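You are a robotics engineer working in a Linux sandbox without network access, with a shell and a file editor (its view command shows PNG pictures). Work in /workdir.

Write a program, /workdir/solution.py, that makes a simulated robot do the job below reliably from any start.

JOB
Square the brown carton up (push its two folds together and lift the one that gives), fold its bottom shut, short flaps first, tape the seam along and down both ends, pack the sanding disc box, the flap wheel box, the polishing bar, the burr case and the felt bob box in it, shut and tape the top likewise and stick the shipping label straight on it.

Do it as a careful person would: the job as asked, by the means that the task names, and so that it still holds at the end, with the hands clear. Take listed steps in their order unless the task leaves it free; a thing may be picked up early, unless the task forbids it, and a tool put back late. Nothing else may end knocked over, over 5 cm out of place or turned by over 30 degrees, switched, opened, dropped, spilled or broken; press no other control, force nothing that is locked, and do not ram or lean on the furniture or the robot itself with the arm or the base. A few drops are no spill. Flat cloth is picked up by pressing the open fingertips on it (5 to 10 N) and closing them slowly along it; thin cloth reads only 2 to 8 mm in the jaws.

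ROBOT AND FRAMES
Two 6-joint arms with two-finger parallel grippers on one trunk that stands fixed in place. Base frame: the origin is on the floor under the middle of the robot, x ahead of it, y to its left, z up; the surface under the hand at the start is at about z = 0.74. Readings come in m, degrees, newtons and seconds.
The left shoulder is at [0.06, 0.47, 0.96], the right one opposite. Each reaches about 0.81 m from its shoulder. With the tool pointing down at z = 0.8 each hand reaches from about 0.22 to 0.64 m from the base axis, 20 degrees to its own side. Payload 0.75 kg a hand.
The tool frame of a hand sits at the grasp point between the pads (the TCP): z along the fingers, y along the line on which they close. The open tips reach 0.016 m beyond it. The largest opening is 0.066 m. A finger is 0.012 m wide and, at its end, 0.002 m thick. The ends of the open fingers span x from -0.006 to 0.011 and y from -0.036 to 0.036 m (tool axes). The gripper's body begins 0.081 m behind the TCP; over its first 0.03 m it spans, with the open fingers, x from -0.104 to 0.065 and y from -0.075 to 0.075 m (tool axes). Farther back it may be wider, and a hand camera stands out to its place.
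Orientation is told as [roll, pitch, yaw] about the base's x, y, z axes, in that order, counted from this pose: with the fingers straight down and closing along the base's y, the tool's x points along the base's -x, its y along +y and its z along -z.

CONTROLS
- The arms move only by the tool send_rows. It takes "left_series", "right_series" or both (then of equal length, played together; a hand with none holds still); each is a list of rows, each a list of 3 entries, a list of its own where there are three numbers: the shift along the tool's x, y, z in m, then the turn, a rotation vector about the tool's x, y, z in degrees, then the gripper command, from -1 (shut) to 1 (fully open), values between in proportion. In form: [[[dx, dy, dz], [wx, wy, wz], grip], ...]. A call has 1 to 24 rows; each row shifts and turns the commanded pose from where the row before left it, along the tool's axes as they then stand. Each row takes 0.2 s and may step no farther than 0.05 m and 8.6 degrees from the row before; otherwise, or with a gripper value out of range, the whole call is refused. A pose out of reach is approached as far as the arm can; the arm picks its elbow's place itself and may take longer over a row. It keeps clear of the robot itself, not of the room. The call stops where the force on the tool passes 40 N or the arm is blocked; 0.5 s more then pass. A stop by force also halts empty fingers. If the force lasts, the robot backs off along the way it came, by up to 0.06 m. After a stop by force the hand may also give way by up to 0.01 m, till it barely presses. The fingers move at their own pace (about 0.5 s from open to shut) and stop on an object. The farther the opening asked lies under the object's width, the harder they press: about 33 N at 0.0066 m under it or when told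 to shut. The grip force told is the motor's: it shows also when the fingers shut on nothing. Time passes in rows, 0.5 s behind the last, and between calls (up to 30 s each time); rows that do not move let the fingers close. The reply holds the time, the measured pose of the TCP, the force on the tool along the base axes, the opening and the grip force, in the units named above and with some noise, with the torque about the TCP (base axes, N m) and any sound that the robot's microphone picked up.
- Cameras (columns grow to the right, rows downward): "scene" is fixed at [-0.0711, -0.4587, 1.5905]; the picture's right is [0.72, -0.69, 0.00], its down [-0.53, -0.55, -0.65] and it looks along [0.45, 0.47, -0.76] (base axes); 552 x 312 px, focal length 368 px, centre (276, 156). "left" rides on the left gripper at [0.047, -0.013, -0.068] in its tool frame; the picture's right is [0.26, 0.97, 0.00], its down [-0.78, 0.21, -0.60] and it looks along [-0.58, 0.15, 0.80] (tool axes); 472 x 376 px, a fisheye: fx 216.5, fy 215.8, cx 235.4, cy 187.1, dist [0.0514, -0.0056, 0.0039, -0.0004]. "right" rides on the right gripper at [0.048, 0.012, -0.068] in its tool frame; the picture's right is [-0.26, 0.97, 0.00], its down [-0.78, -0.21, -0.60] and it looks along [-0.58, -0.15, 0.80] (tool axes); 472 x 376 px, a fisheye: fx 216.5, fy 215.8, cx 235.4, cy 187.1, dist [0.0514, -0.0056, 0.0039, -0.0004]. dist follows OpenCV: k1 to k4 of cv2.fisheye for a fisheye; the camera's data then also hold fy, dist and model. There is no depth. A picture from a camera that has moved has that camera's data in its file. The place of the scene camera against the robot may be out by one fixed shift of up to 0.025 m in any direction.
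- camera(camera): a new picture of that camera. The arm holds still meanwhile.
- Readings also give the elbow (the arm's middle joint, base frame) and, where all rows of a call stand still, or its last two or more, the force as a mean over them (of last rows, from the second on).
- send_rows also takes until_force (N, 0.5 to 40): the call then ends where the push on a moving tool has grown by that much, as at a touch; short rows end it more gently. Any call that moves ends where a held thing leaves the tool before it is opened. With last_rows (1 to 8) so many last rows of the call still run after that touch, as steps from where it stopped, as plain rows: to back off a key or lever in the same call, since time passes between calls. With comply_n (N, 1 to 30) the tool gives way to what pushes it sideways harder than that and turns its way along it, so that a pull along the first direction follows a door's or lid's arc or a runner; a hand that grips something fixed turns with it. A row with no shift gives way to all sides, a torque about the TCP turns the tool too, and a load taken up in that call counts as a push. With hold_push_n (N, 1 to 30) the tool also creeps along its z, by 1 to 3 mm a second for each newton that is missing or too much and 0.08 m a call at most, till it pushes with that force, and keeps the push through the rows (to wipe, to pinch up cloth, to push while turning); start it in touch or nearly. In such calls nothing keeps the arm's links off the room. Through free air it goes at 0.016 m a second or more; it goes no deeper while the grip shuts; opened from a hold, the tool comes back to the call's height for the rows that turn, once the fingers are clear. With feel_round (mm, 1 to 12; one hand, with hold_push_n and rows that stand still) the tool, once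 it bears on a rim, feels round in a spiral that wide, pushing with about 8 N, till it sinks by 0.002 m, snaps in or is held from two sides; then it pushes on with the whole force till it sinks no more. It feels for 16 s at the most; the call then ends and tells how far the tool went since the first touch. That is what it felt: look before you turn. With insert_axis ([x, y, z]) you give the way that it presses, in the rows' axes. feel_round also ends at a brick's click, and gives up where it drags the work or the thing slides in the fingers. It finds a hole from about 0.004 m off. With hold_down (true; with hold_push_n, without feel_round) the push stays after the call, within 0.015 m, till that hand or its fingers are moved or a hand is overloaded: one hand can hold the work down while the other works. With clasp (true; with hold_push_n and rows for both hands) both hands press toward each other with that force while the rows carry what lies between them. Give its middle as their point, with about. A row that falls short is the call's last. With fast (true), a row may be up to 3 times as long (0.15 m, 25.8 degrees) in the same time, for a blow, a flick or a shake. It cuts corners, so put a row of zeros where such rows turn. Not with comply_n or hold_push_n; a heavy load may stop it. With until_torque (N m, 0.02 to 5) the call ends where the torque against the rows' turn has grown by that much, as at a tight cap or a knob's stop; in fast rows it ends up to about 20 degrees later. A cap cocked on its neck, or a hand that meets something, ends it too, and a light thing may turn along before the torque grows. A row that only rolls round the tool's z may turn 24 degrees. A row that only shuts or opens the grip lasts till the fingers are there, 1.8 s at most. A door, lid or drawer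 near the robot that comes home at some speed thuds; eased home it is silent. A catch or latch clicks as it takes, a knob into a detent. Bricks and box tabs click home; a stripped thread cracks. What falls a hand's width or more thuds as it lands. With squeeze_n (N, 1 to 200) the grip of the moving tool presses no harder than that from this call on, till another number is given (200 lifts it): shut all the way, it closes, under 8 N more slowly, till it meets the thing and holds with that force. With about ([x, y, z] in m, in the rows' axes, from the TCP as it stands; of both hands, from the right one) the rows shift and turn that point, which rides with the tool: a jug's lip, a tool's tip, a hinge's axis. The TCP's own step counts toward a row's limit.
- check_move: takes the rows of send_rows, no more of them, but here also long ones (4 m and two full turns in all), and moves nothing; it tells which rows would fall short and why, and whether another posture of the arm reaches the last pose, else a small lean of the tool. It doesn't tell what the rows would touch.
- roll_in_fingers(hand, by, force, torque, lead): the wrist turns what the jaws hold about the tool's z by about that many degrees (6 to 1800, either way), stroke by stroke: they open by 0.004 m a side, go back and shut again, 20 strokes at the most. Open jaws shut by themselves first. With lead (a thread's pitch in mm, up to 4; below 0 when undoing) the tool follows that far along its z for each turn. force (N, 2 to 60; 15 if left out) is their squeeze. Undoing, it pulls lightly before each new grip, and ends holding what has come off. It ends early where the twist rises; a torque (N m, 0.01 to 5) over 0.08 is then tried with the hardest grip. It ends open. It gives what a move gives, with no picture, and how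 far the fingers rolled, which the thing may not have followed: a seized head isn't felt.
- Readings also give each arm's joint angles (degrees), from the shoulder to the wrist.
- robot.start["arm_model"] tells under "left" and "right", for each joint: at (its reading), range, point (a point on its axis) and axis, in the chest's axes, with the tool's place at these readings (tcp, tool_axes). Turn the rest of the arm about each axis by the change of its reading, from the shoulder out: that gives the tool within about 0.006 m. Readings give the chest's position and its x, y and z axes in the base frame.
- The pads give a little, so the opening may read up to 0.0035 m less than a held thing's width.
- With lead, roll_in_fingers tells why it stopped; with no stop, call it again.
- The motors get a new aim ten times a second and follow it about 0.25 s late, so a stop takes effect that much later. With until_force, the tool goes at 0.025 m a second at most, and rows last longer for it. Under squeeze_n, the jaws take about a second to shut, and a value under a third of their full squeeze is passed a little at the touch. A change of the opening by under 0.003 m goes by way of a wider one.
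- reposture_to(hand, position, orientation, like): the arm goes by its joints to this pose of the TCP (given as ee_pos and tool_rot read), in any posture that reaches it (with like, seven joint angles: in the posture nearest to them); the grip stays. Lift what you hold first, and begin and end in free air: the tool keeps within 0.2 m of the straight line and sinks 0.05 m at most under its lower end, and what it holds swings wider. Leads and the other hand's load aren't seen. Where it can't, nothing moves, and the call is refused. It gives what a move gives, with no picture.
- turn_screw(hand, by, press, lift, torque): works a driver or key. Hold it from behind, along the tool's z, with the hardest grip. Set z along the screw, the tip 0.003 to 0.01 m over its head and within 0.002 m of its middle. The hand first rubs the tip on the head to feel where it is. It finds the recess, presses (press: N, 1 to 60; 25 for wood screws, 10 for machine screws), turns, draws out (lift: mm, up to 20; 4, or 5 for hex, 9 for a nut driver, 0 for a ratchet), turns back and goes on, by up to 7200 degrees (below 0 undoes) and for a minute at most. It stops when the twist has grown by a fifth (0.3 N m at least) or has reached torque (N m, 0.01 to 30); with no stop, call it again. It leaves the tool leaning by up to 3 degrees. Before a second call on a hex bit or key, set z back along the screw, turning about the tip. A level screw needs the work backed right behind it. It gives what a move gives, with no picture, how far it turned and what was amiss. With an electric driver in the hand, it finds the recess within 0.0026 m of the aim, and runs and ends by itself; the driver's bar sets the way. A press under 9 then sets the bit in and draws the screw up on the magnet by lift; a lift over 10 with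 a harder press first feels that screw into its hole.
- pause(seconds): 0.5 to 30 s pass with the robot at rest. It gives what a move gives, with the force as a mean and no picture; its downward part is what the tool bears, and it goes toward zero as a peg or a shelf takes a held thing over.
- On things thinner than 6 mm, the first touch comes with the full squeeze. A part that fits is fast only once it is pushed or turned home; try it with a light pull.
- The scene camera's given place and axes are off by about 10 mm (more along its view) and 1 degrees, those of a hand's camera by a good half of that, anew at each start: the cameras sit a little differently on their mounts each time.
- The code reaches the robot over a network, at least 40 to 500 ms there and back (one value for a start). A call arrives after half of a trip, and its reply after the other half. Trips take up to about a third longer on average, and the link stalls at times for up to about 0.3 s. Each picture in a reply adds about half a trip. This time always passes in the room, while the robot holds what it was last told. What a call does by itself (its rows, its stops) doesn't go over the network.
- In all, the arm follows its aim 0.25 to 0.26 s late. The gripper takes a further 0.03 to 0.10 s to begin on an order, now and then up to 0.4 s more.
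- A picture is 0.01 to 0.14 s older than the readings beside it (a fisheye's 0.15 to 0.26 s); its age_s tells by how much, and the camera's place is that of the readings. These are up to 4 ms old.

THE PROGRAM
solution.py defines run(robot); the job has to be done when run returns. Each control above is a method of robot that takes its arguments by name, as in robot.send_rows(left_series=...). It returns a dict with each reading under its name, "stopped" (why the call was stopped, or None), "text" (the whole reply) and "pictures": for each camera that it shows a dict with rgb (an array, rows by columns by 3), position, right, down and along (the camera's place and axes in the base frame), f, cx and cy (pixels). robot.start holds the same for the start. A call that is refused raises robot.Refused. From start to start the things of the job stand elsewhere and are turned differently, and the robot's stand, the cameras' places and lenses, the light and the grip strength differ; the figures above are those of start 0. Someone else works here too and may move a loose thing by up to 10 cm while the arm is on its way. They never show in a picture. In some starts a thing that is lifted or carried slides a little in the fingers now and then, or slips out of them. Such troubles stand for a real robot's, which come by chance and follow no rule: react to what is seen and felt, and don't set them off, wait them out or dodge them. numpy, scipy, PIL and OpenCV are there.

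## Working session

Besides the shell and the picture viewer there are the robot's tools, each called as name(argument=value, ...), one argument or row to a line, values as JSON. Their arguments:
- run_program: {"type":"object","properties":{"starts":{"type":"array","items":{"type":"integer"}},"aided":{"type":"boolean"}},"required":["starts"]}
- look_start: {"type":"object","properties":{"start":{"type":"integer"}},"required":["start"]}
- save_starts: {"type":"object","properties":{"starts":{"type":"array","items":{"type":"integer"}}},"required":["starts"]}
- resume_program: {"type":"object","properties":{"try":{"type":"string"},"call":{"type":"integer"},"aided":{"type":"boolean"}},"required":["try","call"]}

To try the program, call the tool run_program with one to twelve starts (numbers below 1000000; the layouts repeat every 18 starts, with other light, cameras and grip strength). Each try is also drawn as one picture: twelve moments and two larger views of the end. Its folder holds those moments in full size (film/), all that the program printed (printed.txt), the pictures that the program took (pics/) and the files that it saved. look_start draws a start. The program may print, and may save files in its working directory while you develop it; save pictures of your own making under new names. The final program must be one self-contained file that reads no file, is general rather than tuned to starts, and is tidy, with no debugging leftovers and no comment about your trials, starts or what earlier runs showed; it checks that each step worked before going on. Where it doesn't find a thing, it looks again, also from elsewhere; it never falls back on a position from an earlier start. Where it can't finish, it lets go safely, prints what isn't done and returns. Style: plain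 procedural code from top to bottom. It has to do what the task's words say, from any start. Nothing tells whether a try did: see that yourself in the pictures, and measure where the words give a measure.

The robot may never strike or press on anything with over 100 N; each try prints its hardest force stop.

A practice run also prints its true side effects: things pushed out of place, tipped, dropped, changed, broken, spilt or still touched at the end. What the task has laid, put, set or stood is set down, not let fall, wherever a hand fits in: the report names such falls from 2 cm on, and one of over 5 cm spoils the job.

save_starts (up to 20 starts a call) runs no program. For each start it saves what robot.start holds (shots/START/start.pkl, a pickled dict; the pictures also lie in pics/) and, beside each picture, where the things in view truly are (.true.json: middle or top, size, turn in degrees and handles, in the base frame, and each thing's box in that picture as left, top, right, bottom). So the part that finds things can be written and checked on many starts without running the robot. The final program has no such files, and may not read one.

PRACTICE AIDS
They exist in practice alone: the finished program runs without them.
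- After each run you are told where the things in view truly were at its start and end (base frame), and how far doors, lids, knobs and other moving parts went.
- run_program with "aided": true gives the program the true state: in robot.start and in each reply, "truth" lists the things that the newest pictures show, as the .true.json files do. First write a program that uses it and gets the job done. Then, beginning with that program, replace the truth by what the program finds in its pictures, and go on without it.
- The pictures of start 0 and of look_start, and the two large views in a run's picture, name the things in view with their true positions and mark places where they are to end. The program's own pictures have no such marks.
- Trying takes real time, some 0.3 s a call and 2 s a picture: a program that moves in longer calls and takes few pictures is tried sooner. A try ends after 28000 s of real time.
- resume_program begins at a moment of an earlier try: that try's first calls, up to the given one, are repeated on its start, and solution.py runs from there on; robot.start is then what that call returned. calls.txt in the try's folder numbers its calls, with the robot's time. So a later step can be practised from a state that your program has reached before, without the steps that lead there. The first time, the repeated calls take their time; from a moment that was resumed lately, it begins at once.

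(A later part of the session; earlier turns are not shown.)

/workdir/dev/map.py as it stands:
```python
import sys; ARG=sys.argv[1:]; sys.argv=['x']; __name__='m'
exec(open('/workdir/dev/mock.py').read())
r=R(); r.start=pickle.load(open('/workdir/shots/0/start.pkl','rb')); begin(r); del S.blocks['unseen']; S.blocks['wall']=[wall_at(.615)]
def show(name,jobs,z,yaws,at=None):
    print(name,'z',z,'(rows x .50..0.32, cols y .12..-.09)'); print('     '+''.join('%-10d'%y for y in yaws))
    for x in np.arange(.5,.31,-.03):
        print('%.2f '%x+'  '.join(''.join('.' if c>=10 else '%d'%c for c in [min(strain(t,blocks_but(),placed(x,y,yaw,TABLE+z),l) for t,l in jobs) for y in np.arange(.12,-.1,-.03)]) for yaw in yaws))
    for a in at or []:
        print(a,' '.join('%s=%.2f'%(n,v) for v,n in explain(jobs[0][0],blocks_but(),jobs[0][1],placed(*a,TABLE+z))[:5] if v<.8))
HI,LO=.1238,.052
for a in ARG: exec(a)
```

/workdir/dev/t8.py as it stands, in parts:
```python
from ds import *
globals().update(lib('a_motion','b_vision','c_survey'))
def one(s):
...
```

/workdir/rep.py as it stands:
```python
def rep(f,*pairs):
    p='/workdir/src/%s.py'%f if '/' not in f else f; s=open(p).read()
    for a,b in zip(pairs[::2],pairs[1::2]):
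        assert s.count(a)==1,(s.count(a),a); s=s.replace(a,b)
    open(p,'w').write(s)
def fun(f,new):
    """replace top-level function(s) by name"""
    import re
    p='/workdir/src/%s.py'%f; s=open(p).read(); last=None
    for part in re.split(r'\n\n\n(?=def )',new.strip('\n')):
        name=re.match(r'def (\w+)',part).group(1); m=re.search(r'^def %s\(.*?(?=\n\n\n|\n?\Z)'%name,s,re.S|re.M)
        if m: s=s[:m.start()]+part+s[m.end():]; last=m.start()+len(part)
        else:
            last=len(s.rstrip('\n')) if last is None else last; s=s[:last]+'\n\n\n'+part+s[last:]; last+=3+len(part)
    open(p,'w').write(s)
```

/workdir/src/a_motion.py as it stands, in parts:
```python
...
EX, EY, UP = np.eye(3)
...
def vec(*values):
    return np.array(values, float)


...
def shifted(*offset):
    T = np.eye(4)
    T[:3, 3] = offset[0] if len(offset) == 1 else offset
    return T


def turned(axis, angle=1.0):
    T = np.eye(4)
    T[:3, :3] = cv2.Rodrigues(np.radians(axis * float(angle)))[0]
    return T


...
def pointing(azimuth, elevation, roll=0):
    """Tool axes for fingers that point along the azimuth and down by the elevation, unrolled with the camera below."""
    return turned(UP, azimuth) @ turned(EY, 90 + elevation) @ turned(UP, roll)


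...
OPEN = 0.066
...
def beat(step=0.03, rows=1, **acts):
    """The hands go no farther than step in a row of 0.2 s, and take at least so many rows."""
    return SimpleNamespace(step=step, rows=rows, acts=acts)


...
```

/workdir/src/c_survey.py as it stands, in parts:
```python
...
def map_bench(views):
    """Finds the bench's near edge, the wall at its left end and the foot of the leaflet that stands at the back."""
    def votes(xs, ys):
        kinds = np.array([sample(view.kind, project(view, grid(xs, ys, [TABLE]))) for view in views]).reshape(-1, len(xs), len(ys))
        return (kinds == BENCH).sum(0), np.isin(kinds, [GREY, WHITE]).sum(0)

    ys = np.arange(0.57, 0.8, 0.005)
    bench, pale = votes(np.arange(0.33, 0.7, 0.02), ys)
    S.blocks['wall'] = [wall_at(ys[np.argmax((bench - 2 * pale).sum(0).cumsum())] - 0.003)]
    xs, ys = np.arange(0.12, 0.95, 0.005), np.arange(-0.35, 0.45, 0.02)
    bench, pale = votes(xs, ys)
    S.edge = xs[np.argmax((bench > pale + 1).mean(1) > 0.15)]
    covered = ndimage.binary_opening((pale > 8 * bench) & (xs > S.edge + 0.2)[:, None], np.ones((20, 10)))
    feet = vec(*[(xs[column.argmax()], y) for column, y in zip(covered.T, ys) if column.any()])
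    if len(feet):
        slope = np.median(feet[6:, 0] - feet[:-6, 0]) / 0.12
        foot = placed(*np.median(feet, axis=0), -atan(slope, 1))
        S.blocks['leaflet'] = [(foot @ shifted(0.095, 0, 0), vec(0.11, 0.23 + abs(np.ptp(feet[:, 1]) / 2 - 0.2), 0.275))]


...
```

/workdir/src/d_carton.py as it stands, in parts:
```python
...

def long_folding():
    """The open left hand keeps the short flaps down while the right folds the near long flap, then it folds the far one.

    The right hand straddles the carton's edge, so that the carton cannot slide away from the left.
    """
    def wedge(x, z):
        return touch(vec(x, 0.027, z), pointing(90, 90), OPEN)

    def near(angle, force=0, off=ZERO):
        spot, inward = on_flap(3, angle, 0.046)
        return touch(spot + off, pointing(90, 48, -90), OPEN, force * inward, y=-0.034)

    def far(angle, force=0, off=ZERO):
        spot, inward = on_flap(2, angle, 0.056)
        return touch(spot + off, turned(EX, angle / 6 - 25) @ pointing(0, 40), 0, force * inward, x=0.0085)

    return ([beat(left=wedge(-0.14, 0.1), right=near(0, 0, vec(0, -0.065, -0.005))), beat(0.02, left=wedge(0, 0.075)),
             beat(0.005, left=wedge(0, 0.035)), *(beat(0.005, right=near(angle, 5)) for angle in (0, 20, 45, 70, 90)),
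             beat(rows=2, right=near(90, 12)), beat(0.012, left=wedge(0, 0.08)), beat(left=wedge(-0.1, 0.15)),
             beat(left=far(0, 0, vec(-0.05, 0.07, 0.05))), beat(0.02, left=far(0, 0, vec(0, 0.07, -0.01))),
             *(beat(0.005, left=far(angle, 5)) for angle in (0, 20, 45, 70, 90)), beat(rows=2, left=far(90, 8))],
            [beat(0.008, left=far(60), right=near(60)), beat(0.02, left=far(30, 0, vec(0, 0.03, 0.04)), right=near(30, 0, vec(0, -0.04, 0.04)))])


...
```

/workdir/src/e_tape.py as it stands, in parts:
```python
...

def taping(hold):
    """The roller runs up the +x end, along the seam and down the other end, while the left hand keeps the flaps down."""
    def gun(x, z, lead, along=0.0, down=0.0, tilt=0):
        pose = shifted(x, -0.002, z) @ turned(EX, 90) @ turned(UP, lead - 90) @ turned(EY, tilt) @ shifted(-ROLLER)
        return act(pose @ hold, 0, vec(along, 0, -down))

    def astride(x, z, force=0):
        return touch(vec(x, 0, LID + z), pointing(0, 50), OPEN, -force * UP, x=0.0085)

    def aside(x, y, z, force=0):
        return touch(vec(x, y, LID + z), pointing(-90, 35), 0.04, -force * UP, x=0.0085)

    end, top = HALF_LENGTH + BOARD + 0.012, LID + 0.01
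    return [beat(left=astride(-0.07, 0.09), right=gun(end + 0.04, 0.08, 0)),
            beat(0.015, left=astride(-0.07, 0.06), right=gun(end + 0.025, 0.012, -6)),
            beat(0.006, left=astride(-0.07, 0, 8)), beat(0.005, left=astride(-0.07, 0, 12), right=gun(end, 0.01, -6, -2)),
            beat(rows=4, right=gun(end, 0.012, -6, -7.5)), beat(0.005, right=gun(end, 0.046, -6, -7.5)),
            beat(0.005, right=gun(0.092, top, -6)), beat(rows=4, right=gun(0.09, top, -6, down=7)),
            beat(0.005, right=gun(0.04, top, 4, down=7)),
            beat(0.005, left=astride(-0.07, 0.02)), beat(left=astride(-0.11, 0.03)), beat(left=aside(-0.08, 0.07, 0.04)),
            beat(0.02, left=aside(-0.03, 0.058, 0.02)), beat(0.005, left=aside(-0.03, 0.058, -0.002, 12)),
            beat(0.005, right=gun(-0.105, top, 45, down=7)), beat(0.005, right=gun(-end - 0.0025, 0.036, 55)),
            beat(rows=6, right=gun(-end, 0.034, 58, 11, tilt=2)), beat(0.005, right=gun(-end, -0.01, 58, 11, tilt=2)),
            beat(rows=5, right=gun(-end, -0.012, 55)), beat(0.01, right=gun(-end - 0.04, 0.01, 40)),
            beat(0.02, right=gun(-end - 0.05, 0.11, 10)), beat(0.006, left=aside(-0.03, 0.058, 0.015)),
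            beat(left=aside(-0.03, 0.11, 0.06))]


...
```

View /workdir/view/a.png

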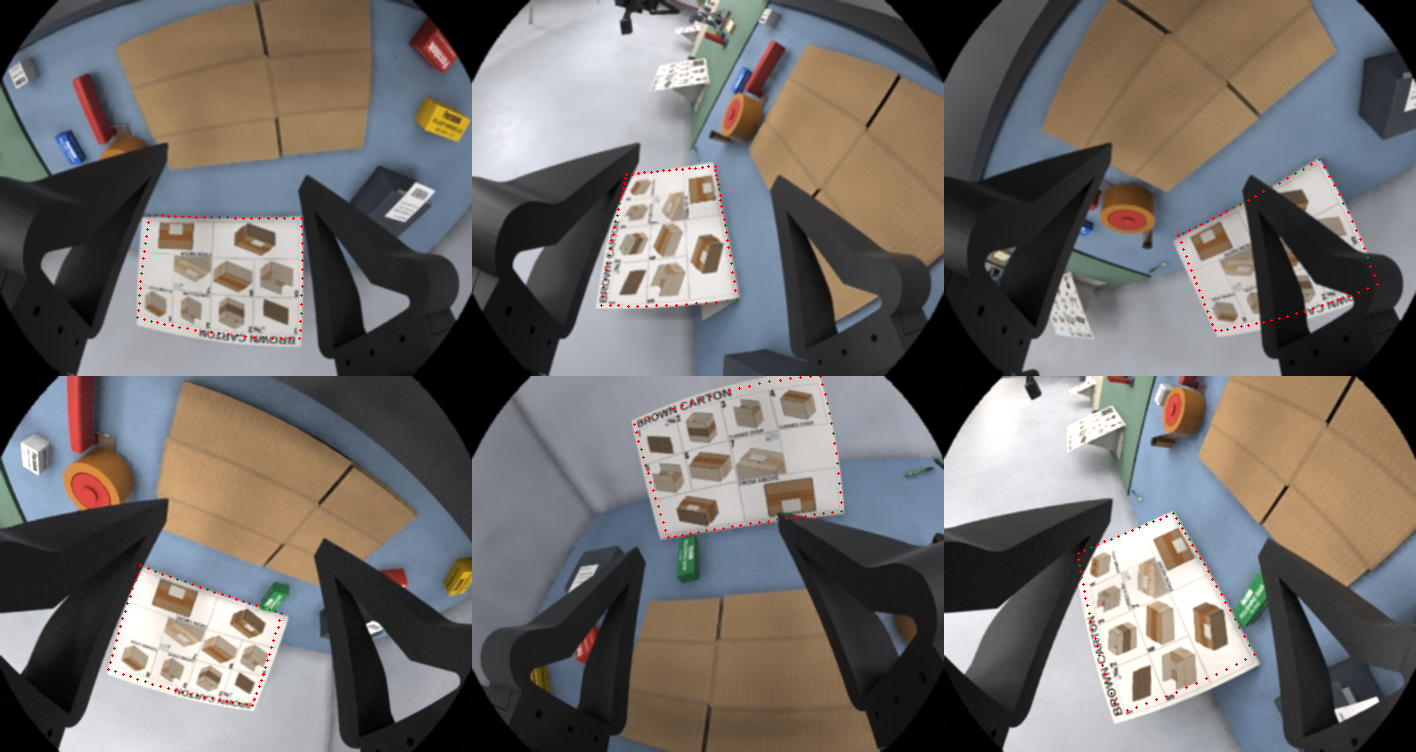

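```bash
cd /workdir && python - <<'EOF'
from rep import *
rep('c_survey','''[(foot @ shifted(0.095, 0, 0), vec(0.11, 0.23 + abs(np.ptp(feet[:, 1]) / 2 - 0.2), 0.275))]''','''[(foot @ turned(EY, 26) @ shifted(0.05, 0, 0.15), vec(0.06, 0.23 + abs(np.ptp(feet[:, 1]) / 2 - 0.2), 0.16))]''')
rep('e_tape','def taping(hold):','def taping(hold, first=(0, 50), second=(-90, 35)):','pointing(0, 50), OPEN','pointing(*first), OPEN','pointing(-90, 35), 0.04','pointing(*second), 0.04',
'''[beat(left=astride(-0.07, 0.09), right=gun(end + 0.04, 0.08, 0)),
            beat(0.015, left=astride(-0.07, 0.06), right=gun(end + 0.025, 0.012, -6)),''','''[beat(left=astride(-0.07, 0.08), right=gun(end + 0.03, 0.035, -2)),
            beat(0.01, left=astride(-0.07, 0.06), right=gun(end + 0.015, 0.012, -6)),''','gun(-end - 0.04, 0.01, 40)','gun(-end - 0.025, 0.01, 40)')
rep('d_carton','def long_folding():','def long_folding(lean=0, skew=0):','pointing(90, 48, -90), OPEN','pointing(90, 48, -90) @ turned(EY, lean), OPEN','turned(EX, angle / 6 - 25) @ pointing(0, 40)','turned(EX, -10) @ pointing(skew, 25 + angle / 6)','vec(0, 0.07, -0.01)','vec(0, 0.06, -0.012)','vec(-0.05, 0.07, 0.05)','vec(-0.05, 0.06, 0.05)','wedge(-0.1, 0.15)','wedge(-0.13, 0.12)')
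EOF
python dev/map.py "
for L in LAY.values():
    T,h=L['leaflet'][0]
    if h[2]>.2: L['leaflet']=[(T@shifted(-.095,0,0)@turned(EY,26)@shifted(.05,0,.15),vec(.06,h[1],.16))]
pickle.dump(LAY,open('/workdir/dev/layouts.pkl','wb'))
ST=[placed(x,y,a,TABLE+z) for x in (.36,.39,.42) for y in (.02,-.01,-.04) for a in (-25,-32) for z in (HI,LO)]
def only(sc,h): return [beat(b.step,b.rows,**{h:b.acts[h]}) for b in sc if h in b.acts]
def cover(j): return np.array([strain(j[0],blocks_but(),T,j[1])<2 for T in ST])
ld=gun_load(gun_hold()); print(cover(job(only(taping(gun_hold()),'right'),right=ld)).sum(),len(ST))
res=[]
for f in [(a,e) for a in (-45,-25,0,20) for e in (40,50,65,80)]:
  for s in [(a,e) for a in (-110,-90,-65,-40,0) for e in (25,35,50)]:
    res.append((cover(job(taping(gun_hold(),f,s),right=ld)).sum(),f,s))
print(sorted(res)[::-1][:14])
" "Y=(-105,-90,-75,-60,-45,-30)
for lean,skew in ((0,0),(25,0),(-25,15)):
  for z in (HI,LO): show('long %d %d'%(lean,skew),[job(long_folding(lean,skew)[0])],z,Y,[(.4,0.02,-80)])"
```

```text
27 36
[(np.int64(27), (20, 80), (-90, 50)), (np.int64(27), (20, 80), (-90, 35)), (np.int64(27), (0, 80), (-65, 35)), (np.int64(27), (0, 80), (-90, 50)), (np.int64(27), (0, 80), (-90, 35)), (np.int64(27), (0, 80), (-90, 25)), (np.int64(27), (-25, 80), (-65, 35)), (np.int64(27), (-25, 80), (-90, 50)), (np.int64(27), (-25, 80), (-90, 35)), (np.int64(27), (-25, 80), (-90, 25)), (np.int64(27), (-25, 65), (-90, 35)), (np.int64(27), (-45, 80), (-65, 35)), (np.int64(27), (-45, 80), (-65, 25)), (np.int64(27), (-45, 80), (-90, 50))]
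long 0 0 z 0.1238 (rows x .50..0.32, cols y .12..-.09)
     -105      -90       -75       -60       -45       -30       
0.50 ........  ........  ........  ........  1.......  ........
0.47 ........  ........  0.......  01......  01......  ........
0.44 ........  .0......  00......  001.....  012.....  ........
0.41 ........  .00.....  000.....  0001....  11......  ........
0.38 ........  .000....  0000....  0000....  1.......  ....1...
0.35 ...0....  .0001...  00000...  00000...  ........  ...21...
0.32 ...10...  .0000...  00000...  00001...  ........  ...1....
(0.4, 0.02, -80) l.q3(5)@12/30=-1.36 l.q5(109)@12/30=-0.10
long 0 0 z 0.052 (rows x .50..0.32, cols y .12..-.09)
     -105      -90       -75       -60       -45       -30       
0.50 ........  ........  ........  0.......  ........  ........
0.47 ........  ........  00......  001.....  ........  ........
0.44 ........  .00.....  000.....  0001....  ........  ........
0.41 ........  .000....  0000....  0001....  ........  ........
0.38 ........  ........  ........  01......  ........  ........
0.35 ........  ........  ........  ........  ........  ........
0.32 ........  ........  ........  ........  ........  ........
(0.4, 0.02, -80) r.robot@0/30=0.40
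long 25 0 z 0.1238 (rows x .50..0.32, cols y .12..-.09)
     -105      -90       -75       -60       -45       -30       
0.50 ........  ........  ........  ........  ........  ........
0.47 ........  ........  ........  ........  ........  ........
0.44 ........  ........  ........  ........  ........  ........
0.41 ........  ........  ........  ........  ........  ........
0.38 ........  ........  ........  ........  ........  ........
0.35 ........  ........  ........  ........  ........  ........
0.32 ........  ........  ........  ........  ........  ........
(0.4, 0.02, -80) l.q3(5)@12/30=-1.36 hands@27/30=-0.28 l.q5(109)@12/30=-0.10
long 25 0 z 0.052 (rows x .50..0.32, cols y .12..-.09)
     -105      -90       -75       -60       -45       -30       
0.50 ........  ........  ........  ........  ........  ........
0.47 ........  ........  ........  ........  ........  ........
0.44 ........  ........  ........  ........  ........  ........
0.41 ........  ........  ........  ........  ........  ........
0.38 ........  ........  ........  ........  ........  ........
0.35 ........  ........  ........  ........  ........  ........
0.32 ........  ........  ........  ........  ........  ........
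(0.4, 0.02, -80) hands@27/30=-0.28 r.robot@0/30=-0.04
long -25 15 z 0.1238 (rows x .50..0.32, cols y .12..-.09)
     -105      -90       -75       -60       -45       -30       
0.50 ........  ........  ........  ........  ........  ........
0.47 ........  0.......  0.......  12......  ........  .0......
0.44 00......  00......  00......  12......  ........  100.....
0.41 000.....  000.....  000.....  1.......  ........  0000....
0.38 0001....  0000....  0001....  2.......  ....1...  00000...
0.35 0000....  00001...  00001...  ........  ...10...  000000..
0.32 00000...  00000...  00011...  ........  ..2100..  .10000..
(0.4, 0.02, -80) l.q3(5)@12/29=-1.36 l.q5(109)@12/29=-0.10 r.straight@10/29=0.76 hands@9/29=0.79
long -25 15 z 0.052 (rows x .50..0.32, cols y .12..-.09)
     -105      -90       -75       -60       -45       -30       
0.50 ........  0.......  0.......  ........  ........  ........
0.47 2.......  00......  01......  ........  ........  ..1.....
0.44 000.....  000.....  01......  ........  ........  ..00....
0.41 0001....  0000....  0111....  ........  ........  ..000...
0.38 1111....  ........  ........  ........  .....2..  .10000..
0.35 ........  ........  ........  ........  .....1..  .100001.
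0.32 ........  ........  ........  ........  ........  .100000.
(0.4, 0.02, -80) r.robot@0/29=0.41 r.straight@10/29=0.61 hands@9/29=0.79
```

```bash
cd /workdir && ls && wc -l src/*.py dev/harness.py dev/mock.py
```

```text
b.py
c.sh
crop.py
dev
dry.py
last.sh
mk.py
mont.py
o.sh
pics
rep.py
runs
s.sh
shots
solution.py
src
src_v0
start0
view
  526 src/a_motion.py
  299 src/b_vision.py
  310 src/c_survey.py
  254 src/d_carton.py
  138 src/e_tape.py
   99 src/f_pack.py
   93 src/g_label.py
   79 dev/harness.py
   55 dev/mock.py
 1853 total
```

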